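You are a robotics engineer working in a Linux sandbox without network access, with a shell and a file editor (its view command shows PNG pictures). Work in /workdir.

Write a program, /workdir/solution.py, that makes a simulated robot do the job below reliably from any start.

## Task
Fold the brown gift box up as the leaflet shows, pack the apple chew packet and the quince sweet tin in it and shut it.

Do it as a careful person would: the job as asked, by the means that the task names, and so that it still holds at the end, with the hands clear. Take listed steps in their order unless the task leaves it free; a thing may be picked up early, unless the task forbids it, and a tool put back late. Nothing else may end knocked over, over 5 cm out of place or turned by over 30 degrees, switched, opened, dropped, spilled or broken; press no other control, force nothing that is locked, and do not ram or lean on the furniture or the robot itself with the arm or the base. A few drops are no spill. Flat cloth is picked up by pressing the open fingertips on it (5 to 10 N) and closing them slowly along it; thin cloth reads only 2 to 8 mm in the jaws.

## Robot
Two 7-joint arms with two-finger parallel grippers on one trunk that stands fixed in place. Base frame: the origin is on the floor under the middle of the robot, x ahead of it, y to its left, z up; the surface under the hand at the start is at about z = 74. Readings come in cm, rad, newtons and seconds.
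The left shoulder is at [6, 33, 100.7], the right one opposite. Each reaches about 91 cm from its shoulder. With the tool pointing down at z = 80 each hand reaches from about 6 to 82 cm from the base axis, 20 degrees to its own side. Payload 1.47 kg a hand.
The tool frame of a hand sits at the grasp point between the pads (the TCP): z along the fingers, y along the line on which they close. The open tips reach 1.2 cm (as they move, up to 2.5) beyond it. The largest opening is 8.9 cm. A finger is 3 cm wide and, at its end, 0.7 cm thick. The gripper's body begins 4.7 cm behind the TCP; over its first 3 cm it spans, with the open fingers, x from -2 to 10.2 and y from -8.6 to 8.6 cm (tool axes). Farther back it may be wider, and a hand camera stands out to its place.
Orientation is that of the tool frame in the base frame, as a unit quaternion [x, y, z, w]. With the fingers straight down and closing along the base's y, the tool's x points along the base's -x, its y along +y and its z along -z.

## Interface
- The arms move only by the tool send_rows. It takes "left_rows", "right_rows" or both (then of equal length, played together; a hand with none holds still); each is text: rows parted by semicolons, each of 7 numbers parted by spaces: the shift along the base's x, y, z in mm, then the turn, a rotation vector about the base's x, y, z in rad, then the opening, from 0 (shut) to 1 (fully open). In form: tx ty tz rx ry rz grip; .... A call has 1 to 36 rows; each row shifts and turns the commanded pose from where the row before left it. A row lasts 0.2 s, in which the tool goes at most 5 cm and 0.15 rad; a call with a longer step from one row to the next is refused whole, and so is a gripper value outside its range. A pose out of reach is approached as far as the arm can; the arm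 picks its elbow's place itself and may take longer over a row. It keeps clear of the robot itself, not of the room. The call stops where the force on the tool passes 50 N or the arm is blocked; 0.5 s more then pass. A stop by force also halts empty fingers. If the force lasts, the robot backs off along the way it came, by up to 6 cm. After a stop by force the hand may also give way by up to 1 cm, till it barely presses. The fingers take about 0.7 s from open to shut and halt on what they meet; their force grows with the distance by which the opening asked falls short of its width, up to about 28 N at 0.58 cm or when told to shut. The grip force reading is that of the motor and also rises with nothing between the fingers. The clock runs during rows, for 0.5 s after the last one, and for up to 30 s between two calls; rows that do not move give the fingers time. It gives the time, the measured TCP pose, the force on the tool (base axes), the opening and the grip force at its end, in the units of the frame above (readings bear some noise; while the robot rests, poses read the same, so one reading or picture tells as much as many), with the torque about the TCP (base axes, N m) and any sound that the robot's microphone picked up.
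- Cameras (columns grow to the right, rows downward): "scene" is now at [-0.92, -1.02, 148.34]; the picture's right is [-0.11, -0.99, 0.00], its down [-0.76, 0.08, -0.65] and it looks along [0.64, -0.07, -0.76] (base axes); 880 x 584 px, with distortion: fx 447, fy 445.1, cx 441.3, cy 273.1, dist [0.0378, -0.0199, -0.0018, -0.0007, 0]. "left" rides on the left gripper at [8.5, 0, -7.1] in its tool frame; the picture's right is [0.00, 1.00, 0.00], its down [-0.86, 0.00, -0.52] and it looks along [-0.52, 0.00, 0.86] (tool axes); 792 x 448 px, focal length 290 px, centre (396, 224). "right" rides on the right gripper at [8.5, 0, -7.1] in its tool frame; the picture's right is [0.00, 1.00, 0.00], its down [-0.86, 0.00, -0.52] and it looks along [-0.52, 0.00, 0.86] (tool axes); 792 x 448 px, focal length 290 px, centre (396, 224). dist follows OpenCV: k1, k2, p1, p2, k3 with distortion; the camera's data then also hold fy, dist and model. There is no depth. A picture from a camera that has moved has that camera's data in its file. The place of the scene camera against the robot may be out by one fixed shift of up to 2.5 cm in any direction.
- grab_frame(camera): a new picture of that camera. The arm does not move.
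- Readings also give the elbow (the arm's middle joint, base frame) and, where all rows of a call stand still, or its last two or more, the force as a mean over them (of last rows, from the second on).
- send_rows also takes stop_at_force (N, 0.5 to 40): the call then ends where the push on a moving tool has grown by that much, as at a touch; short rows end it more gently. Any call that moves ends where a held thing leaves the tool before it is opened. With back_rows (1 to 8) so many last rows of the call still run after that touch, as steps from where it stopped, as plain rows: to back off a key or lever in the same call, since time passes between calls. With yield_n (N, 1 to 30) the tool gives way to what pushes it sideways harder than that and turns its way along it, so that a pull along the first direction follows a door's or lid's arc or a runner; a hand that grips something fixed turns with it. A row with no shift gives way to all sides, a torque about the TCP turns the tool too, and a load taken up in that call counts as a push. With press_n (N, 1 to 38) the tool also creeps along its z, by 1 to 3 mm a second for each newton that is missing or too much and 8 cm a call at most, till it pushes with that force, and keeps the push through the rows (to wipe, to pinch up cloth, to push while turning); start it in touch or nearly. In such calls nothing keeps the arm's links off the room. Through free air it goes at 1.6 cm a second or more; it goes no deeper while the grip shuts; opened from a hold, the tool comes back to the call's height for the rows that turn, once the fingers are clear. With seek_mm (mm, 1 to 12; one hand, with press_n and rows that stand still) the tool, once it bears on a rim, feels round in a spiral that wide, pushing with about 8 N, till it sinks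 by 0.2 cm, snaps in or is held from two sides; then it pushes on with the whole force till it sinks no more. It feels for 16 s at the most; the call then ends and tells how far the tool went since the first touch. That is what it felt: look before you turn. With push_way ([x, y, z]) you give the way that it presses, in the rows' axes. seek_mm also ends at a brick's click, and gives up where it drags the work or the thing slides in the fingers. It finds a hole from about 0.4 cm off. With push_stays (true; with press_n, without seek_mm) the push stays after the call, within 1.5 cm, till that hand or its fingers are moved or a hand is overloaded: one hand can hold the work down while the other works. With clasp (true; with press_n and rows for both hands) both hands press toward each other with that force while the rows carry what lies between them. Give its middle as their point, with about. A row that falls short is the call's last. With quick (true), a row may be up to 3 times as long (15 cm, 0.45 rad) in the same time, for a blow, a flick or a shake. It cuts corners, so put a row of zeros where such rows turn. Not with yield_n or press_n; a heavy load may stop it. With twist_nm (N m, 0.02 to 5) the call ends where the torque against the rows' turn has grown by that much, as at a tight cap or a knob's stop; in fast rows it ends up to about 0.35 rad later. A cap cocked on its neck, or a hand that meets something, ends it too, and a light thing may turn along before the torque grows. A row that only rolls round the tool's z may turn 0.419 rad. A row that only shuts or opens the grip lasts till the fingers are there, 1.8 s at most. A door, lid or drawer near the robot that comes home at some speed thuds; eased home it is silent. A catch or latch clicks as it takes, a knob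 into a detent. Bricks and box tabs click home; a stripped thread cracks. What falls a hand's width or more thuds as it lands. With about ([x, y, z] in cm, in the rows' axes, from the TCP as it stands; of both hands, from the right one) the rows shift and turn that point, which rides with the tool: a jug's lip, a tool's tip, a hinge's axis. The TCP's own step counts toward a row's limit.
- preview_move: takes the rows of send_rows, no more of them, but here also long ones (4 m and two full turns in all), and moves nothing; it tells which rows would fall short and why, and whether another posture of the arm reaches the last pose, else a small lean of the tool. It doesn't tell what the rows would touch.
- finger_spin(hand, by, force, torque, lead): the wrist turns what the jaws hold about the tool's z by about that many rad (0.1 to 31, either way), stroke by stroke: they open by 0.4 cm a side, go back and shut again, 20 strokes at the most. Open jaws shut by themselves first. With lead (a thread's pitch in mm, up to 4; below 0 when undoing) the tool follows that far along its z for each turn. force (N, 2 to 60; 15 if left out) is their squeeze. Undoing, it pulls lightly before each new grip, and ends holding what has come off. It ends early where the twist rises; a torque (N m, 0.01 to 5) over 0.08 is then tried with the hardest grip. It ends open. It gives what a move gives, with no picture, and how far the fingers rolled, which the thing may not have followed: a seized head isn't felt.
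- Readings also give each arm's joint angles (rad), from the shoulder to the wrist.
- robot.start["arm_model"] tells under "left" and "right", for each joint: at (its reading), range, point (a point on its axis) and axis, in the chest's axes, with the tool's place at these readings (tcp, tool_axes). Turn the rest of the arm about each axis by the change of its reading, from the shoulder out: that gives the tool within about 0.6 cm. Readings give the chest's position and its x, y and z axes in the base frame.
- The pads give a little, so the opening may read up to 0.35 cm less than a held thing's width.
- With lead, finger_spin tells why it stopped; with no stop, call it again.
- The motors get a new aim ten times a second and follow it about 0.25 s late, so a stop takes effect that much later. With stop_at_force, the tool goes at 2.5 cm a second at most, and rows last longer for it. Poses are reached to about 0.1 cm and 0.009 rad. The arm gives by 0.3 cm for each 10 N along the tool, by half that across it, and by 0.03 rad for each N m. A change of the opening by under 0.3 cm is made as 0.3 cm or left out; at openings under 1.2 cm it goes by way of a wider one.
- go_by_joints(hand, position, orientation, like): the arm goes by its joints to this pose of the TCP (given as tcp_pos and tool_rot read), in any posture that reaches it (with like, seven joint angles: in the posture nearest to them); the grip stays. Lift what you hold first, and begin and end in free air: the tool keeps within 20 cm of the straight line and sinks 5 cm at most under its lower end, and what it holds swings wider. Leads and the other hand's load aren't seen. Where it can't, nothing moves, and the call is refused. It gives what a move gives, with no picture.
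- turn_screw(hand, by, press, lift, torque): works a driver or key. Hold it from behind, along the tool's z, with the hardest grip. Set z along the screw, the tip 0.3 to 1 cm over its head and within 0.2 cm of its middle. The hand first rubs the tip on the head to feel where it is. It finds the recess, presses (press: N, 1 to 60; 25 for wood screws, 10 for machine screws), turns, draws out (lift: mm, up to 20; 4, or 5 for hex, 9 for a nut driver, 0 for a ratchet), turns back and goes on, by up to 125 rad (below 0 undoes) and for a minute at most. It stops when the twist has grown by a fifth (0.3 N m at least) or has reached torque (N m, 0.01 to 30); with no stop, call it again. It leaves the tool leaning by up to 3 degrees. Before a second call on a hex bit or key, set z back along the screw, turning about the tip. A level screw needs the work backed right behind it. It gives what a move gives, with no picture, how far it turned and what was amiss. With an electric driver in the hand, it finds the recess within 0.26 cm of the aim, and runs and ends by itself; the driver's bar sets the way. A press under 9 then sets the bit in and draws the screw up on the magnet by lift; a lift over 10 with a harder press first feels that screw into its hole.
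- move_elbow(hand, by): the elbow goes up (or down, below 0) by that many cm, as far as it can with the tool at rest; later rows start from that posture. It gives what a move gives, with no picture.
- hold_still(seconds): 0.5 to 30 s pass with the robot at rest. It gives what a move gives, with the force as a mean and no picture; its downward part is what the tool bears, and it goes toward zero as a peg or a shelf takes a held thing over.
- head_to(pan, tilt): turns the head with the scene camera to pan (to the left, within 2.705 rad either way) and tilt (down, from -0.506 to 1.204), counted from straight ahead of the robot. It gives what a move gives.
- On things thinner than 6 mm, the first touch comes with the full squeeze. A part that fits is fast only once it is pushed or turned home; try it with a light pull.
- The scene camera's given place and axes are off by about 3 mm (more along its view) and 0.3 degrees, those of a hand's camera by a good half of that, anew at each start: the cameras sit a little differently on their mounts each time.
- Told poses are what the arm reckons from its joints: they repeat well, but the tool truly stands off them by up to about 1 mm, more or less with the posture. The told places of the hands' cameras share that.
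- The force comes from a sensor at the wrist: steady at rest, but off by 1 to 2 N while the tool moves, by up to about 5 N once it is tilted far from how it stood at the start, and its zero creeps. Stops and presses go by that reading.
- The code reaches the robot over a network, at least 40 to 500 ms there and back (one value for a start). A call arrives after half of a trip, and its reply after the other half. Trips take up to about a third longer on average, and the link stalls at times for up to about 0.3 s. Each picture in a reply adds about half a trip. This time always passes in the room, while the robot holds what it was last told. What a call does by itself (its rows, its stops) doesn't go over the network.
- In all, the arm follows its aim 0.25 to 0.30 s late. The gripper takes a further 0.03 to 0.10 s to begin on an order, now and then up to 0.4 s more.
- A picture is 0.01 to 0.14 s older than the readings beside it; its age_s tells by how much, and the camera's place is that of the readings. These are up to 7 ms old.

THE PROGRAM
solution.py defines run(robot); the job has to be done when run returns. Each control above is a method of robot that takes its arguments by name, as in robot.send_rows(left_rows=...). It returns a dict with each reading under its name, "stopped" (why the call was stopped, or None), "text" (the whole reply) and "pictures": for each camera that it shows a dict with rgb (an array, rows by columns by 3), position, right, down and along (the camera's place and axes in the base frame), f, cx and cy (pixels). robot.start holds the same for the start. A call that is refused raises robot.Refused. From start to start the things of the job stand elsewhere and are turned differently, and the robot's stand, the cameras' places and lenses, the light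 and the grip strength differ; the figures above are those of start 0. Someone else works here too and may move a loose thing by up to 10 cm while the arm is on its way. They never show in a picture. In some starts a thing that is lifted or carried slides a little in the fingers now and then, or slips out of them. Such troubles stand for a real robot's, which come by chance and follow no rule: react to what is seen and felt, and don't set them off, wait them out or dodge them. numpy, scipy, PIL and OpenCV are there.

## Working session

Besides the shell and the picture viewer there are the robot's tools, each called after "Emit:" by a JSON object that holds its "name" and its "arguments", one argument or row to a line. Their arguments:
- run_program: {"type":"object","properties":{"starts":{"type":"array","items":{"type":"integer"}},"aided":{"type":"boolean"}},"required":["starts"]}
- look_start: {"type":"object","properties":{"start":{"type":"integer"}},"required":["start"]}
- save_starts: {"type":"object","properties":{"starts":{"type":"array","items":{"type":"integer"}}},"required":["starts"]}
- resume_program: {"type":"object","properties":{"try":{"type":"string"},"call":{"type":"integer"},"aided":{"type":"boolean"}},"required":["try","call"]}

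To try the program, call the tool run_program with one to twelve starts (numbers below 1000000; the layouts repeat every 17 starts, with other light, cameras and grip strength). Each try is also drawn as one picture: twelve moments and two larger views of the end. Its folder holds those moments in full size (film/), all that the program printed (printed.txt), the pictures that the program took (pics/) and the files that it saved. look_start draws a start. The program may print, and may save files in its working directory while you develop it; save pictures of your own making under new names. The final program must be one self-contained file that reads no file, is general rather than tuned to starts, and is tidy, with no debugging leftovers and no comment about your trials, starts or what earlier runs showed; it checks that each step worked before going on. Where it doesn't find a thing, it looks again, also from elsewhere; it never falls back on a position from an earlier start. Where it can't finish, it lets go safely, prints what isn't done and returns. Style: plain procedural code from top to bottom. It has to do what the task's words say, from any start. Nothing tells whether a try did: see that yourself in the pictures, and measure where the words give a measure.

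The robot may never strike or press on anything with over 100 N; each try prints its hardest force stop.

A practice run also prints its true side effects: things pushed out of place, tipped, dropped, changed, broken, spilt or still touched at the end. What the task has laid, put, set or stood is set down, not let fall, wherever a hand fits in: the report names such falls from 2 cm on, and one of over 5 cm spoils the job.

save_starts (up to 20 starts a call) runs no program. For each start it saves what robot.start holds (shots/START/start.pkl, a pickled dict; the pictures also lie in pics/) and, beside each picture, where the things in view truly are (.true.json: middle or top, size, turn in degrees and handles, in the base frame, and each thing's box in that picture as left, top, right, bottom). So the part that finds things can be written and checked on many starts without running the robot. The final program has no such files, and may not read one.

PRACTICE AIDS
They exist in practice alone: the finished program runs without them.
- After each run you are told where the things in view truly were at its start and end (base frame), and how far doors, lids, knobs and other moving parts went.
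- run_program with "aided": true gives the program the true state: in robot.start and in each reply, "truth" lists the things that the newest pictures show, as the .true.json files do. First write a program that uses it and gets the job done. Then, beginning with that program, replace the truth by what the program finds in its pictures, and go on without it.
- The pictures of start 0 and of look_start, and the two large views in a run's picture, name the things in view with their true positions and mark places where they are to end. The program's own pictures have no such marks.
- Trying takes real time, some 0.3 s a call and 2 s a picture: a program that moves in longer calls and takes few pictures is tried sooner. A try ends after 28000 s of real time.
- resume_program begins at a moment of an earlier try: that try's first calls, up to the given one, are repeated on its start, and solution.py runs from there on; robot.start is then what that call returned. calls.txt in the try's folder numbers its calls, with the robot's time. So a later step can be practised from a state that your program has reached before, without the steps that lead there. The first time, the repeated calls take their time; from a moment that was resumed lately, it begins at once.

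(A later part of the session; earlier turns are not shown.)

```bash
cd /workdir && cat f1.py && cat rep.py
```

```text
def side_tool(h, lean):
    s = SIDE[h]
    return tool(-90 * s, lean, 90 * s)

def wait(t):
    return note(S['robot'].hold_still(seconds=t))

def park(h, z=100):
    s = SIDE[h]
    return np.array([48, 28 * s, z]), tool(-90 * s, 30, 90 * s), 0

def wall_grip(h, angle, w):
    """pose for the front wall, standing at this angle, between the pads"""
    s = SIDE[h]
    T = rot(Y, angle - 90)
    return tip(np.array([-5.41, 3.6 * s, MID]) + T @ [0, 0, 2.6], T @ side_tool(h, 25), w)

def take_wall(h, angle):
    w = wall_grip(h, angle, 0)
    travel(h, drawn(w, 9, 3.2))
    go(h, drawn(w, 4, 3.2), shifted(w, [0, 0, .15], 3.2), step=2)
    go(h, shifted(w, [0, 0, .1], 0), shifted(w, [0, 0, .1], 0), shifted(w, [0, 0, .1], 0))

def bend_wall(h, a, b):
    go(h, *[shifted(wall_grip(h, t, 0), [0, 0, .05]) for t in np.linspace(a, b, 2 + int(abs(a - b) / 6))[1:]])

def leave(h, w=3.5, d=8):
    grip(h, w)
    go(h, drawn(here(h), d), step=2.5)

def drag(edge):
    R = tool(0, 12, 0); w = 7.5
    a = tip([.5, 0, .28 + .31], R, w)
    travel('right', shifted(a, [0, 0, 8]), shifted(a, [0, 0, .4]))
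    press('right', 9); say('pressed', 'right')
    for i in range(2):
        p, Rh = pose('right'); local = S['R'].T @ (p - S['C']); Rl = S['R'].T @ Rh
        go('right', (np.array([edge + 7.6, 0, 74]) + local, Rl, w), step=1, turn=.04, press_n=9, push_way=[0, 0, -1]); S['cmd']['right'] = pose('right')
        locate(); say('dragged', 'right')
        if abs(S['C'][0] - edge - 7.6) < .4: break
    press('right', 15); locate(); say('dragged', 'right')

def front_wall():
    h = 'left'; w = 4.0
    R = rot(Y, -45) @ side_tool(h, 25)
    hinge = np.array([-5.41, 3.6, MID]); n = rot(Y, 45) @ Z
    way = [tip(hinge + r * np.array([-cos(a), 0, sin(a)]) + n * (w / 2 - MID), R, w) for a, r in np.linspace([-26, 5.0], [45, 4.2], 9)]
    travel(h, shifted(way[0], [-5, 3, 9]), shifted(way[0], [-4, 0, 0]))
    go(h, way[0], step=1.5); say('under', h)
    go(h, *way[1:]); say('forked', h)
    go(h, *[tip(hinge + r * np.array([-cos(45), 0, sin(45)]) + n * max(0, k / 2 - MID), R, k) for r, k in ((3.8, 3), (3.3, 2), (2.8, 1.2), (2.6, 1.2), (2.6, 1.2), (2.6, 0), (2.6, 0))]); say('pinched', h)
    go('right', shifted(here('right'), [0, 0, 3]), shifted(here('right'), [2, -8, 12]))
    bend_wall(h, 45, 90); wait(3); bend_wall(h, 90, 55); say('front', h)

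def back_wall(x):
    travel('right', (np.array([55, -30, 92]), side_tool('right', 70), 0))
    S['C'] = np.array([x, 0, 74]); S['R'] = np.eye(3)
    held = shifted(wall_grip('left', 55, 0), [0, 0, .2])
    go('left', held, step=1.5)
    go('left', turned(held, B(-5.41, 0, MID), Y, -30), turn=.05); say('tilted', 'left', RIGHT)
    R = side_tool('right', 70)
    w0 = tip([17.3, -10.2, 2.6], R)
    travel('right', shifted(w0, [0, -7, 1]), w0); say('under', 'right')
    go('left', turned(held, B(-5.41, 0, MID), Y, -17), turn=.04)
    leave('left'); say('rests', 'right')
    R2 = tool(180, 25, 180)
    b = tip([.3, 2, .28 + .63], R2, 5)
    travel('left', shifted(here('left'), [0, 0, 5]), shifted(b, [-3, 0, 12]), shifted(b, [0, 0, 3.5]))
    go('left', shifted(b, [0, 0, .2]), step=.7)
    press('left', 18); say('pressed', 'left')
    locate()
    A = lambda a, b: arc([5.41, -10.2, MID], X, Z, 12.3, a, b, R)
    go('right', *A(25, 102)); say('back', 'right', LEFT); wait(2)
    go('right', *A(102, 45)); say('free', 'right')
    go('left', shifted(here('left'), [-1, 0, 4]), shifted(here('left'), [-4, 0, 12]))
    locate(); a = ang('front wall')
    take_wall('left', a); bend_wall('left', a, 48); say('held', 'left')
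    go('right', *A(45, 115)); say('115', 'right', LEFT)
    go('right', *A(115, 143)); wait(7); say('over', 'right', LEFT)
    go('right', *A(143, 68), shifted(A(68, 67)[0], [0, -8, 0])); say('free', 'right')
    bend_wall('left', 48, 118); wait(5); say('over', 'left', RIGHT)
    bend_wall('left', 118, 90); say('back', 'left')

def ears(h):
    s = SIDE[h]; R = side_tool(h, 60)
    for k in (-1, 1):
        u = -5.41 if k < 0 else 5.41 + 2.5 * cos(ang('back wall'))
        way = arc([u, 8.495 * s, 2.2], Y * s, -X * k, (4.3, 3.8), -20, 145, R, 14)
        travel(h, shifted(way[0], Bd(0, 7 * s, 2)))
        go(h, way[0], *way[:5], step=2); say('ear 27', h)
        go(h, *way[5:], step=2); wait(5); say('ear', h, FRONT if k == 1 else None)
        go(h, *way[-2:-7:-1], shifted(way[-6], Bd(0, 3 * s, 0)), shifted(way[-6], Bd(0, 12 * s, 2)), step=2); say('free', h)

def straddle(s, theta, psi, ro, ri):
    e = np.array([cos(theta), sin(theta)]); n = np.array([e[1], -e[0]])
    outer = [8.84, MID] + ro * e + MID * n
    top = [8.84, MID] + 6.1 * e
    fold = np.clip((psi + 90 - theta) * .6, 0, 90)
    top = top + .685 * np.array([cos(theta + fold), sin(theta + fold)])
    inner = top + ri * np.array([-sin(psi), cos(psi)]) + MID * np.array([cos(psi), sin(psi)])
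    d = outer - inner; m = (outer + inner) / 2
    return tip([-.8, m[0] * s, m[1]], tool(180, np.degrees(np.arctan2(-d[1], d[0])), 90 * s), np.linalg.norm(d))

def chain(h):
    s = SIDE[h]; o = OTHER[h]; R = side_tool(h, 55)
    held = here(o)
    travel(h, tip([-1, 27 * s, 5], R))
    go(o, turned(held, B(0, -12 * s, 0), Bd(1, 0, 0), 11.5 * s), turn=.04); say('rolled', o)
    w0 = tip([-1, 13.8 * s, 1.7], R)
    go(h, shifted(w0, Bd(0, 11 * s, 0)), w0, step=2); say('under', h, AHEAD)
    go(o, held, turn=.04); say('rests', h, AHEAD)
    way = arc([-1, 8.84 * s, MID], Y * s, Z, 4.2, 45, 90, R)
    go(h, *way); wait(4); say('up', h, AHEAD)
    go(h, *way[::-1], shifted(way[0], Bd(0, 6 * s, 0)), shifted(way[0], Bd(0, 12 * s, 4)), step=1.5); say('free', h)
    way = [straddle(s, *k) for k in ((55, 10, 5, 3.2), (62, 22, 4.9, 3.4), (70, 35, 4.8, 3.6), (78, 48, 4.6, 3.8), (85, 61, 4.4, 4), (90, 75, 4.1, 4.2), (90, 90, 3.7, 4.3), (90, 105, 3.3, 4.3), (90, 120, 2.8, 4.3), (90, 135, 2.4, 4.3), (90, 150, 2, 4.3), (90, 165, 1.85, 4.3), (90, 180, 1.8, 4.3))]
    travel(h, shifted(way[0], Bd(0, 10 * s, 2)))
    go(h, shifted(way[0], Bd(0, 5 * s, 0)), way[0], step=1); say('straddle', h, AHEAD)
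    go(h, *way[1:4], turn=.06); say('48', h, AHEAD)
    go(h, *way[4:7], turn=.06); say('level', h, AHEAD)
    go(h, *way[7:10], turn=.06); say('135', h)
    go(h, *way[10:-1], turn=.06); say('165', h)
    go(h, shifted(way[-1], [0, 0, 0], 0)); say('shut', h); wait(3); say('pinched', h, FRONT)

def start(robot):
    begin(robot); S['q'] = 0
    jump('left', [45, 30, 100], tool(-60))
    jump('right', [45, -30, 100], tool(0))
    grab('scene'); locate()

def run(robot):
    start(robot)
    drag(40)
    front_wall()
    back_wall(54)
    ears('right')
    leave('left'); travel('left', park('left', 92)); say('let go'); locate()
    travel('right', park('right', 92)); a = ang('front wall'); take_wall('right', a); bend_wall('right', a, 90)
    ears('left')
    chain('left')
    leave('right'); travel('right', park('right', 92))
    chain('right')
    leave('left', 2.5); leave('right', 2.5); say('end', None, FRONT)
"""Own rough replica (from measurements) of the blank and the two grippers, with the robot's calls."""
import sys, pickle, json, runpy, numpy as np, mujoco, cv2, time
from scipy.spatial import ConvexHull
from lib0 import fk, ik, HANDS, Rot, rot, X, Y, Z, CAM_P, CAM_R
T = 0.28
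def mir(p): return [(u, -v) for u, v in p]
def sym(p): return p + mir(p)[::-1]
EAR = [(5.68, 8.495), (11.33, 8.495), (11.15, 11.0), (9.75, 13.5), (6.0, 13.5), (5.68, 13.15)]
WING = [(11.78, 7.71), (21.5, 7.71), (19.7, 13.0), (16.3, 13.0), (14.8, 12.0), (13.4, 10.7), (12.3, 9.4), (11.9, 8.5)]
# name, parent, pivot(u,v), axis(u,v), polygons, crease length
PAN = [('base', None, (0, 0), None, [sym([(-5.41, 7.93), (5.41, 7.93)])] + [f([(a, 7.93), (b, 7.93), (b, 8.38), (a, 8.38)]) for f in (list, mir) for a, b in ((-5.41, -3.95), (-1.7, 1.7), (3.95, 5.41))] + [f([(-5.41, 8.38), (5.41, 8.38), (5.41, 8.84), (-5.41, 8.84)]) for f in (list, mir)], 0),
       ('front wall', 'base', (-5.41, 0), (0, 1), [f([(-5.41, 1.1), (-11.58, 1.1), (-11.58, 8.495), (-5.41, 8.495)]) for f in (list, mir)] + [sym([(-5.41, 1.1), (-10.5, 1.1)])], 17),
       ('back wall', 'base', (5.41, 0), (0, -1), [sym([(5.41, 8.495), (11.52, 8.495)])], 17),
       ('lid', 'back wall', (11.52, 0), (0, -1), [sym([(11.52, 7.71), (22.03, 7.71)])], 15.4),
       ('tuck flap', 'lid', (22.03, 0), (0, -1), [sym([(22.03, 7.3), (25.6, 7.3), (26.7, 6.9), (27.4, 6.1), (27.6, 5.2)])], 14.6)]
for n, f, s in (('left ', list, 1), ('right ', mir, -1)):
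    PAN += [(n + 'front ear', 'front wall', (0, s * 8.495), (s, 0), [f([(-u, v) for u, v in EAR])], 5.65),
            (n + 'back ear', 'back wall', (0, s * 8.495), (s, 0), [f(EAR)], 5.65),
            (n + 'lid wing', 'lid', (0, s * 7.71), (s, 0), [f(WING)], 9.7),
            (n + 'outer wall', 'base', (0, s * 8.84), (s, 0), [f([(-5.55, 8.84), (5.55, 8.84), (5.55, 14.94), (-5.55, 14.94)])], 10.8),
            (n + 'wall top', n + 'outer wall', (0, s * 14.94), (s, 0), [f([(-5.17, 14.94), (5.17, 14.94), (5.15, 15.625), (-5.15, 15.625)])], 10.3),
            (n + 'inner wall', n + 'wall top', (0, s * 15.625), (s, 0), [f([(-5.15, 15.625), (5.15, 15.625), (4.82, 21.55), (-4.82, 21.55)])] + [f([(k * 1.9, 21.55), (k * 3.75, 21.55), (k * 3.6, 21.72), (k * 2.05, 21.72)]) for k in (1, -1)], 10.3)]
def hull3(pts): return np.array(pts, float)
def prism(yz, hx): return [(x, y, z) for y, z in yz for x in (-hx, hx)]
def disc(y, z, r): return [(y + r * np.cos(a), z + r * np.sin(a)) for a in np.arange(8) * np.pi / 4]
def boxp(x0, x1, y0, y1, z0, z1): return [(x, y, z) for x in (x0, x1) for y in (y0, y1) for z in (z0, z1)]
def ring(rx, ry, z): return [(rx * np.sign(np.cos(a)) * abs(np.cos(a)) ** .6, ry * np.sign(np.sin(a)) * abs(np.sin(a)) ** .6, z) for a in (np.arange(12) + .5) * np.pi / 6]
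def cyl(r, z0, z1): return [(r * np.cos(a), r * np.sin(a), z) for a in np.arange(10) * np.pi / 5 for z in (z0, z1)]
class Sim:
    class Refused(Exception): pass
    def __init__(s, n=8, box=None, edge=None, mu=0.6, mut=0.4, soft=1.0, frac=.592, init=None):
        st = pickle.load(open(f'shots/{n}/start.pkl', 'rb')); tr = {t['name']: t for t in json.load(open(f'shots/{n}/pics/000_scene.true.json'))['things']}
        b = tr['brown gift box']; box = box or (b['centre'][0], b['centre'][1], b['yaw'] + 90); s.edge = edge or (45 if n % 17 in (2, 3) else 40)
        s.meshes = {}; s.cols = {}
        def G(name, pts, col, extra=''):
            s.meshes[name] = np.array(pts, float) / 100; s.cols[name] = col
            return f'<geom name="{name}" type="mesh" mesh="{name}" {extra}/>'
        def panel(name, pp):
            nm, par, pv, ax, polys, L = next(p for p in PAN if p[0] == name)
            if par is None: x = f'<body name="base" pos="{box[0]/100} {box[1]/100} {.74+T/200}" euler="0 0 {box[2]}"><freejoint/>'
            else:
                soft_ = soft * (.28 if 'top' in nm or 'inner' in nm else 1); k = 1.25 * soft_ * L / 17 * 57.3 / 100
                lo, hi = (-10, 100) if 'top' in nm else (-100, 175)
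                x = f'<body name="{nm}" pos="{(pv[0]-pp[0])/100} {(pv[1]-pp[1])/100} 0"><joint name="{nm}" axis="{ax[0]} {ax[1]} 0" stiffness="{k}" damping="{k*.02}" armature="2e-5" frictionloss="{.012*soft_*L/17}" range="{lo} {hi}" solreffriction="0.004 1" solimpfriction=".99 .999 .001"/>'
            for i, p in enumerate(polys):
                x += G(f'{nm}#{i}', [(u - pv[0], v - pv[1], z) for u, v in p for z in (-T / 2, T / 2)], (200, 165, 110) if 'inner' not in nm and 'ear' not in nm else (215, 140, 90) if 'ear' in nm else (190, 180, 100), f'density="170" friction="{mut}"')
            for p in PAN:
                if p[1] == nm: x += panel(p[0], pv)
            return x + '</body>'
        w = panel('base', (0, 0)); eq = ''; act = ''
        for nm, key, col in (('packet', 'apple chew packet', (60, 160, 60)), ('tin', 'quince sweet tin', (230, 200, 30))):
            t = tr[key]; a, c, h = np.array(t['size']) / 2
            w += f'<body name="{nm}" pos="{t["centre"][0]/100} {t["centre"][1]/100} .749" euler="0 0 {t["yaw"]}"><freejoint/>' + G(nm, boxp(-a, a, -c, c, -h, h), col, 'mass=".05" friction=".5"') + '</body>'
        for hi, h in enumerate(HANDS):
            ex = f'priority="1" friction="{mu}" contype="{2<<hi}" conaffinity="{1|(4>>hi)}" mass="0.01"'
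            q = Rot.from_quat(st[h + '_tool_rot']).as_quat()[[3, 0, 1, 2]]; p = np.array(st[h + '_tcp_pos']) / 100
            w += f'<body name="{h}" gravcomp="1" pos="{p[0]} {p[1]} {p[2]}" quat="{q[0]} {q[1]} {q[2]} {q[3]}"><joint name="{h}" type="free"/><inertial pos="0 0 0" mass="1" diaginertia=".005 .005 .005"/>'
            w += G(h + ':body', ring(1.8, 4.4, -4.7) + ring(2.1, 5.2, -6) + ring(3.4, 4.3, -15), (235, 235, 235), ex) + G(h + ':wrist', cyl(4, -15, -29), (220, 220, 220), ex)
            w += G(h + ':plug', boxp(-5.8, -2.5, -1.6, 1.6, -12.6, -8), (70, 70, 70), ex) + G(h + ':cam', [(x, y, z) for x, z in ((7, -7.4), (9.3, -6.2), (11, -8.9), (8.8, -10.2)) for y in (-1.6, 1.6)], (70, 70, 70), ex)
            w += G(h + ':stalk', [(x, y, z) for x, z in ((3, -11.9), (3, -13), (8.4, -9.6), (7.8, -8.6)) for y in (-.6, .6)], (70, 70, 70), ex)
            for k in (1, -1):
                m = lambda pts: [(x, k * y, z) for x, y, z in pts]; f = f'{h}{k}'
                w += f'<body gravcomp="1" pos="0 {k*.035} -.0907"><joint name="{f}a" axis="{k} 0 0" armature=".002" damping=".15" range="-1 50"/>' + G(f + ':knuckle', m(prism(disc(0, 0, .5) + [(5.1, 2.2), (4.9, 1.8)] + disc(3.55, 4.2, .5), .6)), (50, 50, 50), ex)
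                w += f'<body gravcomp="1" pos="0 {k*.03547} .04204"><joint name="{f}b" axis="{-k} 0 0" armature=".002"/>' + G(f + ':bracket', m(prism(disc(0, 0, .55) + disc(-1.5, 1.5, .55) + [(-1.35, 2.3)], .95)), (50, 50, 50), ex)
                w += G(f + ':rib', m(boxp(-.8, .8, -2.12, -1.35, 1.5, 5.35)), (50, 50, 50), ex) + G(f + ':pad', m(boxp(-1.5, 1.5, -2.6, -2.12, 2.25, 6.06)), (30, 30, 90), ex) + '</body></body>'
                w += f'<body gravcomp="1" pos="0 {k*.02} -.0757"><joint name="{f}c" axis="{k} 0 0" armature=".002"/>' + G(f + ':link', m(prism(disc(0, 0, .5) + disc(3.55, 4.2, .55), 1.5)), (50, 50, 50), ex) + '</body>'
                for j in 'abc':
                    if (k, j) != (1, 'a'): eq += f'<joint joint1="{f}{j}" joint2="{h}1a" solref=".002 1" solimp=".99 .999 .001"/>'
            act += f'<position name="{h}" joint="{h}1a" kp="55" forcerange="-2.9 2.9"/>'
            w += '</body>'
        ms = ''.join(f'<mesh name="{n}" vertex="{" ".join("%.6f" % x for x in p.ravel())}"/>' for n, p in s.meshes.items())
        xml = f'''<mujoco><option timestep="0.001" integrator="implicitfast" cone="elliptic" impratio="10"><flag multiccd="enable"/></option>
        <default><geom solref="0.003 1" solimp="0.98 0.999 0.0005"/></default><asset>{ms}</asset><worldbody>
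        <geom name="table" type="box" size=".4 .62 .02" pos="{s.edge/100+.4} 0 .72" friction="{mut}"/><geom name="leaflet" type="box" size=".002 .22 .16" euler="0 25 0" pos="{s.edge/100+.555} 0 .885"/>{w}</worldbody><equality>{eq}</equality><actuator>{act}</actuator></mujoco>'''
        s.m = m = mujoco.MjModel.from_xml_string(xml); s.d = d = mujoco.MjData(m)
        s.names = [p[0] for p in PAN[1:]]; s.qa = np.array([m.joint(n).qposadr[0] for n in s.names]); s.frac = frac; s.ji = np.array([m.joint(n).id for n in s.names]); s.k0 = m.jnt_stiffness[s.ji].copy(); s.peak = np.zeros(len(s.names)); s.rest = s.peak * 0
        for n, (a, pk) in (init or {}).items(): d.qpos[m.joint(n).qposadr[0]] = np.radians(a); i = s.names.index(n); s.peak[i] = pk; s.rest[i] = pk * frac
        s.hb = {h: m.body(h).id for h in HANDS}; s.hd = {h: m.joint(h).dofadr[0] for h in HANDS}
        for h in HANDS: m.dof_damping[s.hd[h]:s.hd[h] + 3] = 120; m.dof_damping[s.hd[h] + 3:s.hd[h] + 6] = .8
        s.cmd = {h: s.pose(h) for h in HANDS}; s.aim = {h: s.pose(h) for h in HANDS}; s.g = {h: 1. for h in HANDS}; s.ga = dict(s.g); s.F = {h: np.zeros(3) for h in HANDS}; s.Mo = dict(s.F)
        s.q = {h: np.array(st[h + '_joint angles']) for h in HANDS}; s.stay = {}; s.n = 0; s.shots = []; s.hits = {}; s.maxa = {}
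        s.gn = [m.geom(i).name for i in range(m.ngeom)]; s.st = st; s.start = s.out(); s.start['pictures'] = st['pictures']
    def pose(s, h): return s.d.xpos[s.hb[h]] * 100, s.d.xmat[s.hb[h]].reshape(3, 3).copy()
    def width(s, h): return 2 * (0.9 + 5.5 * np.sin(0.7008 - s.d.joint(h + '1a').qpos[0]))
    def tick(s):
        """10 ms"""
        m, d = s.m, s.d
        for h in HANDS:
            s.ga[h] += np.clip(s.g[h] - s.ga[h], -.0143, .0143)
            d.actuator(h).ctrl = 0.7008 - np.arcsin((s.ga[h] * 4.445 - .9) / 5.5) + (.05 if s.ga[h] < 1e-3 else 0)
            if h in s.stay:
                n, way = s.stay[h]; s.cmd[h] = (s.cmd[h][0] + way * np.clip(.002 * (n + s.F[h] @ way), -.016, .016), s.cmd[h][1])
            p, R = s.aim[h]; s.aim[h] = (p + (s.cmd[h][0] - p) * .15, Rot.from_rotvec(Rot.from_matrix(s.cmd[h][1] @ R.T).as_rotvec() * .15).as_matrix() @ R)
        for i in range(2):
            for h in HANDS:
                p, R = s.pose(h); e = s.aim[h][0] - p; z = R[:, 2]; E = s.aim[h][1] @ R.T
                f = 45 * e - 20 * z * (e @ z); t = 16.5 * np.array([E[2, 1] - E[1, 2], E[0, 2] - E[2, 0], E[1, 0] - E[0, 1]])
                d.xfrc_applied[s.hb[h]] = np.r_[f, t]; s.F[h] = -(f - 120 * d.qvel[s.hd[h]:s.hd[h] + 3]); s.Mo[h] = -t
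            mujoco.mj_step(m, d, 5)
            q = np.degrees(d.qpos[s.qa]); s.peak = np.maximum(s.peak, q)
            aim = s.frac * q * np.interp(q, [10, 27, 40, 56, 80], [0, .62, .85, .95, 1])
            s.rest = np.maximum(s.rest, np.maximum(.8 * aim, s.rest + (aim - s.rest) * .005 / 3)); m.qpos_spring[s.qa] = np.radians(s.rest)
            m.jnt_stiffness[s.ji] = s.k0 * np.interp(s.peak, [0, 20, 40, 83, 118, 180], [1, 1, .8, .33, .19, .16])
    def watch(s):
        for c in s.d.contact:
            a, b = s.gn[c.geom1], s.gn[c.geom2]
            for x, y in ((a, b), (b, a)):
                if ':' in x and (':' in y or x.split(':')[1] not in ('pad', 'rib') or y == 'leaflet'): s.hits[(x, y.split('#')[0])] = 1; break
    def out(s, stopped=None):
        s.n += 1; d = s.d; r = {'stopped': stopped, 'text': '', 'clock': d.time, 'pictures': {}, 'head pan, tilt': [0, .87]}
        if s.hits: print('  [rep] call', s.n, 'HITS', ' '.join(a + '>' + b for a, b in s.hits)); s.hits = {}
        for h in HANDS:
            p, R = s.pose(h)
            r.update({h + '_tcp_pos': p.round(2).tolist(), h + '_tool_rot': Rot.from_matrix(R).as_quat().tolist(), h + '_force': s.F[h].round(1).tolist(), h + '_mean force': s.F[h].round(2).tolist(), h + '_moment': s.Mo[h].round(2).tolist(), h + '_width': round(s.width(h), 2), h + '_grip_force': abs(d.actuator(h).force[0]) * 9.6, h + '_joint angles': s.q[h].tolist()})
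        tr = []
        for b, n, off in (('base', 'brown gift box', -90), ('packet', 'apple chew packet', 0), ('tin', 'quince sweet tin', 0)):
            R = d.body(b).xmat.reshape(3, 3); tr.append({'name': n, 'centre': (d.body(b).xpos * 100).round(2).tolist(), 'yaw': round(np.degrees(np.arctan2(R[1, 0], R[0, 0])) + off, 1), 'tilt': round(np.degrees(np.arccos(min(1, R[2, 2]))))})
        for n, a in zip(s.names, d.qpos[s.qa]): tr.append({'name': 'brown gift box ' + n, 'now': round(np.degrees(a), 1)})
        r['truth'] = tr
        return r
    def links(s, h):
        p, R, P, A = fk(h, s.q[h]); return [(P[0], P[3], 6), (P[3], P[4], 5.5), (P[4], P[6] - R[:, 2] * 9.7, 5), (P[6] - R[:, 2] * 9.7, P[6], 4.2), (P[6], p - R[:, 2] * 8, 3.5)]
    def arms(s, hs):
        for h in hs:
            q, e = ik(h, *s.cmd[h], s.q[h], rest=[(-1 if h == 'left' else 1) * np.arctan2(s.cmd[h][0][1] + (-33 if h == 'left' else 33), s.cmd[h][0][0] - 6) + .3, 0, -.3, 1.7, 0, 1.2, 0], n=17); P = fk(h, q)[2]; st = np.linalg.norm(P[4] - P[0])
            if e > 3e-3 or st > 63.8: s.hits[(h, 'reach')] = 1
            if abs(q[6]) > 2.97 or abs(q[6] - s.q[h][6]) > 3: s.hits[(h, 'j7')] = 1
            s.q[h] = q
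        t = np.linspace(0, 1, 7)[:, None]; L = [[(a + t * (b - a), r) for a, b, r in s.links(h)] for h in HANDS]
        for i, (A, ra) in enumerate(L[0]):
            for j, (Bq, rb) in enumerate(L[1]):
                if np.linalg.norm(A[:, None] - Bq[None], axis=2).min() < ra + rb + 1: s.hits[('left link%d' % i, 'right link%d' % j)] = 1
        for h, l in zip(HANDS, L):
            for i, (A, r) in enumerate(l[:4]):
                if ((A[:, 2] - r < 75) & (A[:, 0] + r > s.edge)).any(): s.hits[(h + ' link%d' % i, 'table')] = 1
    def send_rows(s, left_rows=None, right_rows=None, stop_at_force=None, press_n=None, push_way=None, push_stays=False, **k):
        rows = {h: np.array([r.split() for r in t.split(';')], float) for h, t in (('left', left_rows), ('right', right_rows)) if t}
        for h, a in rows.items():
            assert len(a) <= 36 and np.linalg.norm(a[:, :3], axis=1).max() <= 50.01 and np.linalg.norm(a[:, 3:6], axis=1).max() <= .1501
            s.stay.pop(h, None)
            if press_n: s.stay[h] = (press_n, np.array(push_way, float) / np.linalg.norm(push_way) if push_way else s.cmd[h][1][:, 2])
        F0 = {h: s.F[h].copy() for h in rows}; stopped = None
        for i in range(len(a)):
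            n = 20 if not stop_at_force else int(max(20, max(np.linalg.norm(rows[h][i, :3]) for h in rows) * 4))
            for j in range(n):
                for h in rows:
                    r = rows[h][i]; s.g[h] = r[6]; p, R = s.cmd[h]; s.cmd[h] = (p + r[:3] / 10 / n, Rot.from_rotvec(r[3:6] / n).as_matrix() @ R)
                    if np.linalg.norm(s.F[h]) > 50: stopped = 'force'
                    if stop_at_force and r[:3].any() and -(s.F[h] - F0[h]) @ r[:3] / np.linalg.norm(r[:3]) > stop_at_force: stopped = 'touch'
                if stopped: break
                s.tick()
                if j % 5 == 0: s.watch()
            s.arms(rows)
            if stopped:
                for h in rows: s.cmd[h] = s.pose(h)
                break
        for j in range(50): s.tick()
        s.watch()
        if press_n and not push_stays:
            for h in rows: s.stay.pop(h)
        return s.out(stopped)
    def hold_still(s, seconds):
        for j in range(int(min(seconds, 6) * 100)): s.tick()
        return s.out()
    def go_by_joints(s, hand, position, orientation, like=None):
        h = hand; s.stay.pop(h, None); s.cmd[h] = s.aim[h] = (np.array(position, float), Rot.from_quat(orientation).as_matrix())
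        a = s.m.joint(h).qposadr[0]; s.d.qpos[a:a + 7] = np.r_[np.array(position) / 100, np.array(orientation)[[3, 0, 1, 2]]]; mujoco.mj_forward(s.m, s.d)
        s.q[h], e = ik(h, *s.cmd[h], like)
        if e > 1e-3: s.hits[(h, 'jump reach')] = 1
        return s.hold_still(.2)
    def head_to(s, **k): return s.out()
    def move_elbow(s, **k): return s.out()
    def grab_frame(s, camera):
        r = s.out(); r['pictures'] = {camera: s.st['pictures'][camera]}; return r
    def draw(s, eye, at, f=900, W=400, H=330):
        eye = np.array(eye, float); z = np.array(at) - eye; z /= np.linalg.norm(z); x = np.cross(z, Z); x /= np.linalg.norm(x); y = np.cross(z, x); C = np.stack([x, y, z])
        im = np.full((H, W, 3), 245, np.uint8); zb = np.zeros((H, W)); m, d = s.m, s.d; yy, xx = np.mgrid[:H, :W]; ids = np.full((H, W), -1)
        obj = [(np.array(boxp(s.edge, s.edge + 45, -40, 40, 72, 74), float), (170, 185, 200))]
        for n, col in s.cols.items():
            g = m.geom(n); k = g.dataid[0]; V = m.mesh_vert[m.mesh_vertadr[k]:m.mesh_vertadr[k] + m.mesh_vertnum[k]]
            obj.append(((V @ d.geom_xmat[g.id].reshape(3, 3).T + d.geom_xpos[g.id]) * 100, col))
        for i, (V, col) in enumerate(obj):
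            Hh = ConvexHull(V); c = (V - eye) @ C.T
            if c[:, 2].min() < 5: continue
            uv = c[:, :2] / c[:, 2:] * f + [W / 2, H / 2]
            for t, e in zip(Hh.simplices, Hh.equations):
                if e[:3] @ eye + e[3] <= 1e-6: continue
                a = np.clip(np.floor(uv[t].min(0)).astype(int), 0, [W, H]); b = np.clip(np.ceil(uv[t].max(0)).astype(int) + 1, 0, [W, H])
                if (b <= a).any(): continue
                k = np.zeros((b - a)[::-1], np.uint8); cv2.fillConvexPoly(k, ((uv[t] - a) * 16).astype(np.int32), 1, 8, 4); sl = np.s_[a[1]:b[1], a[0]:b[0]]
                nc = C @ e[:3]; iz = -(nc[0] * (xx[sl] - W / 2) / f + nc[1] * (yy[sl] - H / 2) / f + nc[2]) / (e[:3] @ eye + e[3]); iz = np.minimum(iz, 1 / c[t, 2].min())
                k = (k > 0) & (iz > zb[sl]); zb[sl][k] = iz[k]; ids[sl][k] = i; im[sl][k] = np.array(col) * (.7 + .3 * e[:3] @ [-.5, .33, .8])
        im[1:, 1:][(ids[1:, 1:] != ids[:-1, 1:]) | (ids[1:, 1:] != ids[1:, :-1])] //= 2
        return im
    def snap(s, tag='', views=((-70, -25, 45),), zc=8, f=900):
        c = s.d.body('base').xpos * 100 + [2, 0, zc]
        for v in views:
            im = s.draw(c + v, c, f); cv2.putText(im, tag, (4, 14), 0, .5, (200, 0, 0), 1); s.shots.append(im)
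    def sheet(s, path='tmp/rep.png', cols=4):
        if not s.shots: return
        a = s.shots + [s.shots[0] * 0] * (-len(s.shots) % cols)
        cv2.imwrite(path, np.vstack([np.hstack(a[i:i + cols]) for i in range(0, len(a), cols)])[:, :, ::-1])
if __name__ == '__main__':
    sim = Sim(int(sys.argv[1]), **eval('dict(%s)' % (sys.argv[2] if len(sys.argv) > 2 else ''))); t = time.time()
    try: runpy.run_path('solution.py')['run'](sim)
    finally: sim.sheet(); print('sim %.0f s in %.0f s' % (sim.d.time, time.time() - t))
```

View /workdir/start0/pics/000_scene.png

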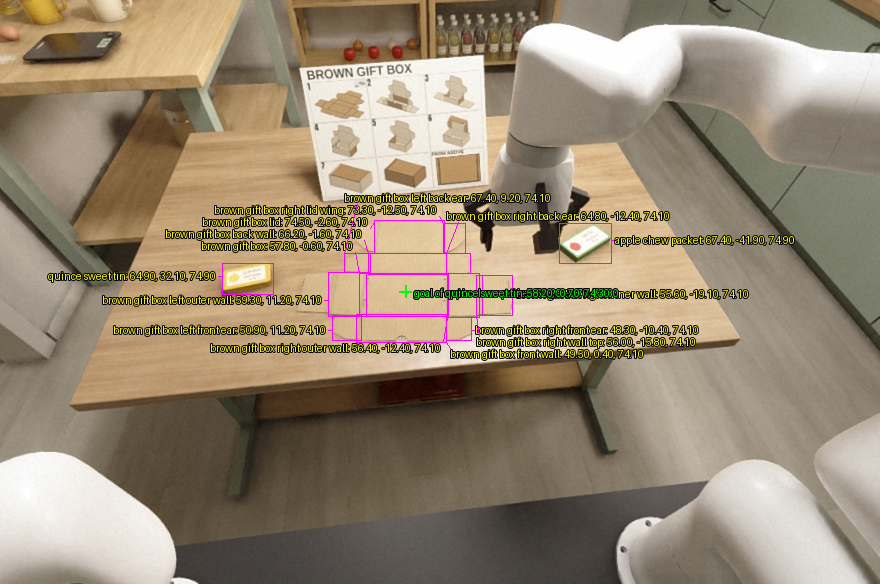

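```bash
cd /workdir && cat tools.py; ls runs; cat runs/013_start8/printed.txt; nproc; free -g
```

```text
import pickle, json, numpy as np, cv2
def ray(p,u,v):
    fy=p.get('fy',p['f'])
    if 'dist' in p and p['dist'] is not None:
        K=np.array([[p['f'],0,p['cx']],[0,fy,p['cy']],[0,0,1.]])
        x,y=cv2.undistortPoints(np.array([[[u,v]]],float),K,np.array(p['dist'],float))[0,0]
    else: x,y=(u-p['cx'])/p['f'],(v-p['cy'])/fy
    return x*np.array(p['right'])+y*np.array(p['down'])+np.array(p['along'])
def onz(p,u,v,z):
    d=ray(p,u,v); o=np.array(p['position']); return o+d*(z-o[2])/d[2]
def proj(p,P):
    P=np.asarray(P,float); d=P-np.array(p['position'])
    z=d@np.array(p['along']); x=d@np.array(p['right'])/z; y=d@np.array(p['down'])/z
    if 'dist' in p and p['dist'] is not None:
        k1,k2,p1,p2,k3=p['dist']; r2=x*x+y*y; g=1+k1*r2+k2*r2*r2+k3*r2**3
        x,y=x*g+2*p1*x*y+p2*(r2+2*x*x), y*g+p1*(r2+2*y*y)+2*p2*x*y
    return np.stack([p['f']*x+p['cx'],p.get('fy',p['f'])*y+p['cy']],-1)
def loadpic(path):
    p=json.load(open(path.replace('.png','.json'))); p['rgb']=cv2.imread(path)[:,:,::-1].copy(); return p
def ortho(p,C,yaw,u0,u1,v0,v1,s,z):
    """picture with u up and v to the left, s px per cm"""
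    u=u1-(np.arange(int((u1-u0)*s))+.5)/s; v=v1-(np.arange(int((v1-v0)*s))+.5)/s
    U,V=np.meshgrid(u,v,indexing='ij'); c,n=np.cos(yaw),np.sin(yaw)
    P=np.stack([C[0]+c*U-n*V,C[1]+n*U+c*V,np.full_like(U,z)],-1)
    m=proj(p,P).astype(np.float32)
    return cv2.remap(p['rgb'],m[...,0],m[...,1],cv2.INTER_CUBIC)
def grid(im,u1,v1,s,step=1):
    im=im.copy()
    for k in range(int(np.ceil(u1-im.shape[0]/s)),int(u1)+1):
        y=int(round((u1-k)*s)); cv2.putText(im,str(k),(2,y+4),0,.4,(0,0,255),1)
        for j in range(int(np.ceil(v1-im.shape[1]/s)),int(v1)+1):
            cv2.circle(im,(int(round((v1-j)*s)),y),1,(0,0,255),-1)
    for j in range(int(np.ceil(v1-im.shape[1]/s)),int(v1)+1):
        cv2.putText(im,str(j),(int((v1-j)*s)-8,12),0,.4,(0,0,255),1)
    return im
002_start8
003_start8
004_start8
005_start8
006_start8
007_start8
008_start8
009_start8
010_start8
011_start8
012_start8
013_start8
014_start8
015_start8
pressed r F[-2.1 -0.4  8.4] w7.60 q[ 0.4  0.8  0.2  1.4 -0.   1.1  0.5] | box [55.9, -1.6, 74.1] 0.0 t0 
dragged r F[ 1.8 -1.1  8.5] w7.64 q[ 0.4  0.6  0.2  1.8 -0.   0.9  0.6] | box [49.1, -0.2, 74.1] -2.0 t0 
dragged r F[2.5 0.1 6.9] w7.68 q[ 0.4  0.6  0.2  1.8 -0.   0.9  0.6] | box [47.8, 0.0, 74.1] -1.0 t0 
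dragged r F[-0.4 -2.6 15.1] w7.84 q[ 0.4  0.6  0.2  1.8 -0.   0.9  0.6] | box [47.8, 0.0, 74.1] -1.0 t0 
under l F[ 0.3 -0.3  0. ] w4.00 q[ 0.9  0.7 -0.   2.8  0.2 -1.2 -1.1] | box [47.8, 0.0, 74.1] -1.0 t0 
forked l F[-4.3  0.4 -0.9] w4.08 q[ 0.8  0.4 -0.   2.8  0.2 -1.  -1.1] | box [47.8, 0.1, 74.1] -1.0 t0 FW=42 
pinched l F[-8.6  2.8  8.3] w0.32 q[ 0.8  0.5 -0.   2.8  0.2 -1.1 -1.1] | box [48.0, 0.1, 74.1] -2.0 t0 FW=44 
stopped stopped in row 3 (right hand): the held thing left the tool; the commanded pose is now the measured one
front l F[-0.8 -0.2  6.1] w0.32 q[ 0.8  0.3 -0.2  2.8 -0.4 -0.6 -0.7] | box [48.3, -0.1, 74.2] -1.0 t0 FW=62 
tilted l F[-0.7  0.   2.8] w0.32 q[ 1.   0.6 -0.3  2.7  0.  -1.  -1. ] | box [54.8, 0.0, 74.2] 0.0 t0 FW=43 
under r F[ 0.2 -0.2 -0.4] w0.00 q[-0.3  1.2  0.4  1.2  0.9  1.1 -2.2] | box [54.8, -0.1, 74.2] 0.0 t0 FW=43 
rests r F[ 0.  -0.3 -0.2] w0.00 q[-0.3  1.2  0.4  1.2  0.9  1.1 -2.2] | box [54.9, 0.0, 74.2] -1.0 t0 FW=37 
pressed l F[-5.   3.1 19.8] w5.16 q[-0.2  0.7  0.9  2.2 -1.9  0.9 -1. ] | box [55.0, -0.1, 74.1] -1.0 t0 FW=37 
half r F[ 0.3 -0.3  0. ] w0.00 q[-0.4  0.8  0.5  1.6  1.   1.1 -2.2] | box [55.0, -0.1, 74.1] -1.0 t0 FW=37 
back r F[ 0.5 -0.3 -0.2] w0.00 q[-0.5  0.6  0.6  2.   1.2  1.  -2.4] | box [55.0, -0.1, 74.1] -1.0 t0 FW=37 
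free r F[ 0.1 -0.7  0.1] w0.00 q[-0.6  0.7  0.5  1.7  1.   1.2 -2.3] | box [55.0, -0.1, 74.1] -1.0 t0 FW=37 
stopped stopped in row 3 (left hand): the held thing left the tool; the commanded pose is now the measured one
held l F[ 0.4 -0.3  0.1] w0.32 q[-0.8  1.   1.2  2.6 -2.9  0.9  0.8] | box [54.6, -0.1, 74.3] 0.0 t1 FW=37 
over l F[-0.4  0.3  1.3] w0.28 q[-0.6  1.2  1.2  1.8 -0.6  1.  -0.8] | box [55.1, -0.3, 74.3] -1.0 t1 FW=111 
back l F[ 0.6 -0.5  0.6] w0.28 q[-0.7  1.   1.2  2.2 -0.9  0.6 -0.6] | box [55.0, -0.1, 74.4] -1.0 t1 FW=90 
ear r F[ 0.9 -1.2  0.5] w0.00 q[-0.4  0.6  0.6  2.1  1.2  0.8 -2.5] | box [55.0, -0.1, 74.4] -1.0 t1 Rfe=113 FW=90 
free r F[-0.2 -0.5  0.3] w0.00 q[-0.6  0.6  0.4  2.1  1.   1.  -2.5] | box [55.0, -0.2, 74.4] -1.0 t1 FW=90 Rfe=58 
ear r F[ 0.5 -0.6 -0.2] w0.00 q[-0.4  0.7  0.6  2.   1.1  0.8 -2.4] | box [55.0, -0.2, 74.4] -1.0 t1 FW=90 Rfe=58 
free r F[-0.2 -0.7 -0.2] w0.00 q[-0.6  0.6  0.5  2.   0.9  1.  -2.4] | box [55.0, -0.2, 74.4] -1.0 t1 FW=90 Rfe=58 
let go  | box [56.5, -0.1, 74.2] -3.0 t0 Rfe=58 FW=55 
ear l F[0.6 0.9 0.1] w0.00 q[-1.1  1.6  1.3  2.  -0.7  0.7 -1.3] | box [56.5, -0.1, 74.2] -3.0 t0 Lfe=109 FW=89 Rfe=58 
free l F[ 0.2 -0.1 -0.5] w0.00 q[-1.3  1.6  1.3  2.  -0.6  0.9 -1.4] | box [56.5, 0.0, 74.2] -3.0 t0 FW=89 Rfe=58 Lfe=54 
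ear l F[0.3 0.  0. ] w0.00 q[-1.   1.6  1.3  1.9 -0.7  0.7 -1.3] | box [56.5, 0.0, 74.2] -3.0 t0 FW=89 Lfe=54 Rfe=58 
free l F[ 0.5 -0.2 -0.2] w0.00 q[-1.2  1.6  1.4  1.8 -0.6  1.  -1.4] | box [56.5, 0.0, 74.2] -3.0 t0 FW=89 Rfe=58 Lfe=54 
rolled r F[-0.2 -0.5  0.2] w0.28 q[ 0.6  0.8 -0.5  1.7 -1.9 -1.   0.9] | box [56.4, -0.3, 76.3] -3.0 t10 FW=89 Rfe=58 Rout=6 Rtop=2 Lfe=54 Rbe=4 
under l F[ 0.4 -0.2 -0.2] w0.00 q[-1.2  1.6  1.3  1.9 -0.7  0.9 -1.4] | box [56.5, -0.3, 76.3] -3.0 t10 FW=88 Rfe=58 Rout=6 Rtop=2 Lfe=54 Rin=2 Rbe=4 
rests l F[ 0.5  0.2 -0.1] w0.00 q[-1.2  1.6  1.3  1.9 -0.7  0.9 -1.4] | box [56.6, 0.0, 74.2] -3.0 t1 Lin=11 FW=88 Rfe=58 Ltop=13 Lout=8 Lfe=54 
up l F[ 0.5 -0.1  0.2] w0.00 q[-1.1  1.4  1.4  2.  -0.7  0.8 -1.1] | box [56.5, -0.1, 74.2] -3.0 t0 FW=89 Rfe=58 Lfe=54 Ltop=31 
over l F[ 0.3 -0.5 -0.1] w0.00 q[-1.   1.5  1.3  2.  -0.7  0.6 -1.1] | box [56.5, -0.1, 74.2] -3.0 t0 FW=89 Rfe=58 Lfe=54 Ltop=31 
free l F[ 0.3 -0.2 -0.3] w0.00 q[-1.2  1.4  1.5  2.  -0.6  0.9 -1.2] | box [56.5, -0.1, 74.2] -3.0 t0 FW=89 Rfe=58 Lfe=54 Ltop=31 
straddle l F[ 0.7  0.5 -0.1] w6.12 q[-1.   1.8  1.5  2.  -1.1  0.9 -2.5] | box [56.5, 0.0, 74.2] -3.0 t0 FW=89 Lfe=85 Rfe=58 Ltop=31 
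level l F[0.2 0.1 0.4] w5.72 q[-0.8  1.4  1.5  1.9 -1.2  1.1 -2.2] | box [56.5, -0.1, 74.2] -3.0 t0 Lfe=85 FW=89 Rfe=58 Ltop=31 
135 l F[ 0.3  0.3 -0.2] w4.04 q[-0.7  1.3  1.4  1.8 -1.3  1.2 -2.1] | box [56.5, -0.1, 74.2] -3.0 t0 Lfe=85 FW=89 Rfe=58 Ltop=31 
165 l F[0.4 0.4 0. ] w2.08 q[-0.6  1.3  1.4  1.8 -1.3  1.3 -2.1] | box [56.5, -0.1, 74.2] -3.0 t0 Lfe=85 FW=89 Rfe=58 Ltop=31 
pinched l F[ 0.1 -0.4 -0.3] w0.28 q[-0.6  1.2  1.4  1.8 -1.3  1.3 -2. ] | box [56.5, 0.0, 74.2] -3.0 t0 Lfe=90 FW=89 Rfe=58 Ltop=31 
rolled l F[-0.1  0.   0.5] w0.28 q[-0.7  1.3  1.4  1.9 -1.3  1.2 -2.1] | box [56.2, 0.0, 76.3] -6.0 t10 Lfe=87 Lout=5 Ltop=31 FW=88 Lbe=3 Rfe=58 
under r F[ 0.1 -0.7  0.2] w0.00 q[-0.   1.1 -0.3  1.6 -1.8 -1.3  0.5] | box [56.2, 0.0, 76.3] -6.0 t10 Lfe=87 Lout=5 Ltop=31 FW=88 Lbe=3 Rfe=58 
rests r F[ 0.1 -1.  -1.1] w0.00 q[-0.   1.1 -0.3  1.6 -1.8 -1.3  0.5] | box [56.1, -0.4, 74.5] -6.0 t2 Lfe=86 Rin=9 Rtop=10 Ltop=31 Rout=9 FW=88 Rfe=58 
up r F[ 0.  -0.6  0.3] w0.00 q[ 0.1  0.8 -0.3  1.6 -1.8 -1.2  0.7] | box [56.0, -0.3, 74.2] -7.0 t0 Lfe=86 Ltop=31 Rfe=58 FW=89 Rtop=32 
over r F[ 0.3 -0.8  0.4] w0.00 q[ 0.2  0.9 -0.2  1.6 -1.8 -1.1  0.7] | box [55.9, -0.3, 74.2] -7.0 t0 Lfe=86 Rfe=58 Ltop=31 FW=89 Rtop=32 
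free r F[ 0.2 -0.8 -0.1] w0.00 q[ 0.1  0.7 -0.3  1.6 -1.9 -1.4  0.8] | box [55.9, -0.3, 74.2] -7.0 t0 Lfe=86 Ltop=31 FW=89 Rfe=58 Rtop=32 
straddle r F[ 0.6 -0.3  0. ] w6.12 q[ 0.1  0.9 -0.   1.6 -2.  -1.  -0.8] | box [55.9, -0.3, 74.2] -7.0 t0 Lfe=86 Rfe=58 Ltop=31 FW=89 Rtop=32 
level r F[ 0.2 -0.7  0.1] w5.80 q[ 0.4  0.9 -0.3  1.4 -2.3 -1.  -0.2] | box [55.9, -0.3, 74.2] -7.0 t0 Lfe=85 Rfe=58 Ltop=31 FW=89 Rtop=32 
135 r F[ 0.2  0.  -0.1] w4.12 q[ 0.6  1.  -0.5  1.2 -2.5 -1.1  0.1] | box [55.9, -0.4, 74.2] -7.0 t1 Lfe=85 Rfe=58 Ltop=31 FW=89 Rtop=32 
165 r F[0.2 0.5 0.3] w2.08 q[ 0.7  1.1 -0.6  1.1 -2.5 -1.1  0.2] | box [55.9, -0.4, 74.2] -7.0 t1 Lfe=85 Rfe=58 Ltop=31 Rtop=32 FW=89 
pinched r F[0.2 0.1 0.4] w0.00 q[ 0.7  1.1 -0.6  1.  -2.6 -1.2  0.2] | box [55.9, -0.4, 74.2] -7.0 t0 Lfe=85 Rfe=58 Ltop=31 Rtop=32 FW=89 
end  | box [56.0, -1.1, 74.2] -6.0 t0 Lfe=54 Rfe=58 Ltop=31 FW=55 Rtop=32 
2
               total        used        free      shared  buff/cache   available
Mem:               3           0           3           0           0           3
Swap:              0           0           0
```

```bash
cd /workdir && ls -t tmp | head -60; ls runs/013_start8 runs/013_start8/film runs/013_start8/pics; cat runs/014_start8/printed.txt | cut -c1-200; cat runs/015_start8/printed.txt | cut -c1-200
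```

```text
rep.png
a.png
b.png
sc16.png
sc12.png
sc8.png
sc4.png
sc0.png
runs/013_start8:
calls.txt
film
film.png
pics
printed.txt
solution.py

runs/013_start8/film:
00_0s.png
01_8s.png
02_26s.png
03_42s.png
04_64s.png
05_77s.png
06_97s.png
07_109s.png
08_130s.png
09_147s.png
10_180s.png
11_193s.png

runs/013_start8/pics:
000_left.json
000_left.png
000_right.json
000_right.png
000_scene.json
000_scene.png
004_scene.json
004_scene.png
stopped stopped in row 1 (right hand): the held thing left the tool; the comma
forked l F[-4.4  1.1 -1.8] w4.08 | box [48.4, 0.3, 74.5] -2.0 t3 FW=29 BW=4 
free l F[ 0.2  0.  -0.1] w0.00 | box [48.4, 0.3, 74.1] -1.0 t0 FW=8 
peak 60 hold 0 got 39.3 res 16.7 back 22.599999999999998 F [-5.4  2.1 -2.2] box [48.6, 0.4, 74.1] -2.0 t0 FW=17
peak 84 hold 0 got 73.8 res 35.2 back 38.599999999999994 F [-3.9 -0.3 -3.6] box [48.7, 0.4, 74.1] -3.0 t0 FW=35
peak 84 hold 0 got 80.5 res 38.8 back 41.7 F [-3.4  0.6 -2.5] box [48.7, 0.4, 74.1] -3.0 t0 FW=39
peak 84 hold 0 got 82.7 res 41.5 back 41.2 F [-3.6  0.1 -2.5] box [48.7, 0.4, 74.1] -3.0 t0 FW=42
peak 84 hold 10 got 82.9 res 47.4 back 35.50000000000001 F [-2.2  0.9  0.1] box [48.7, 0.4, 74.1] -3.0 t0 FW=47
peak 100 hold 0 got 98.7 res 50.9 back 47.800000000000004 F [-2.9 -0.2 -0.1] box [48.7, 0.4, 74.1] -3.0 t0 FW=51
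peak 120 hold 0 got 118.1 res 59.3 back 58.8 F [-2.8  0.1 -0.3] box [48.7, 0.4, 74.1] -3.0 t0 FW=59
peak 135 hold 0 got 132.8 res 67.9 back 64.9 F [-3.   1.2  0.7] box [48.7, 0.4, 74.1] -3.0 t0 FW=68
peak 135 hold 10 got 133.1 res 78.7 back 54.39999999999999 F [-1.  -1.   2.7] box [48.7, 0.4, 74.1] -3.0 t0 FW=79
peak 145 hold 0 got 139.9 res 80.3 back 59.60000000000001 F [-7.6  1.4  6. ] box [48.7, 0.4, 74.1] -3.0 t0 FW=80
peak 155 hold 0 got 144.8 res 82.6 back 62.20000000000002 F [-11.2   3.9  11.6] box [48.9, 0.5, 74.1] -4.0 t0 FW=83 Lfe=-9 Rfe=-9
peak 170 hold 0 got 155.7 res 94.0 back 61.69999999999999 F [-8.4  3.9 17.3] box [49.2, 0.4, 74.1] -4.0 t0 FW=94 Lfe=-34 Rfe=-34
peak 178 hold 0 got 161.5 res 105.2 back 56.3 F [-15.9   5.6  21.2] box [49.2, 0.4, 74.1] -4.0 t0 FW=105 Lfe=-38 Rfe=-38
20 s  | box [49.2, 0.5, 74.1] -4.0 t0 FW=105 Lfe=-38 Rfe=-38 
stopped stopped in row 1 (right hand): the held thing left the tool; the comma
forked l F[-4.8  1.7 -1.9] w4.08 | box [48.5, 0.3, 74.6] -2.0 t4 FW=26 BW=4 
free l F[ 0.3 -0.1 -0.2] w0.00 | box [48.5, 0.3, 74.1] -1.0 t0 FW=7 
peak 70 hold 0 got 56.5 res 25.8 back 30.7 F [-3.9  1.3 -2.8] t 43.0 box [48.6, 0.3, 74.1] -2.0 t0 FW=26
peak 128 hold 0 got 125.8 res 63.6 back 62.199999999999996 F [-3.3  0.   0.6] t 49.2 box [48.6, 0.4, 74.1] -2.0 t0 FW=64
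peak 128 hold 4 got 126.0 res 72.7 back 53.3 F [-2.6  0.8  0.8] t 58.6 box [48.6, 0.4, 74.1] -2.0 t0 FW=73
peak 128 hold 8 got 126.3 res 74.7 back 51.599999999999994 F [-2.2  0.8  0.8] t 71.9 box [48.6, 0.4, 74.1] -2.0 t0 FW=75
peak 128 hold 16 got 125.8 res 74.7 back 51.099999999999994 F [-1.2  0.6  2.2] t 92.9 box [48.7, 0.4, 74.1] -2.0 t0 FW=75
peak 128 hold 30 got 126.7 res 74.9 back 51.8 F [-1.1  0.   1.6] t 127.9 box [48.7, 0.4, 74.1] -2.0 t0 FW=75
peak 128 hold 60 got 125.7 res 74.9 back 50.8 F [-1.4  0.6  1.5] t 193.6 box [48.7, 0.4, 74.1] -2.0 t0 FW=75
20 s  | box [48.7, 0.4, 74.1] -2.0 t0 FW=75 
```

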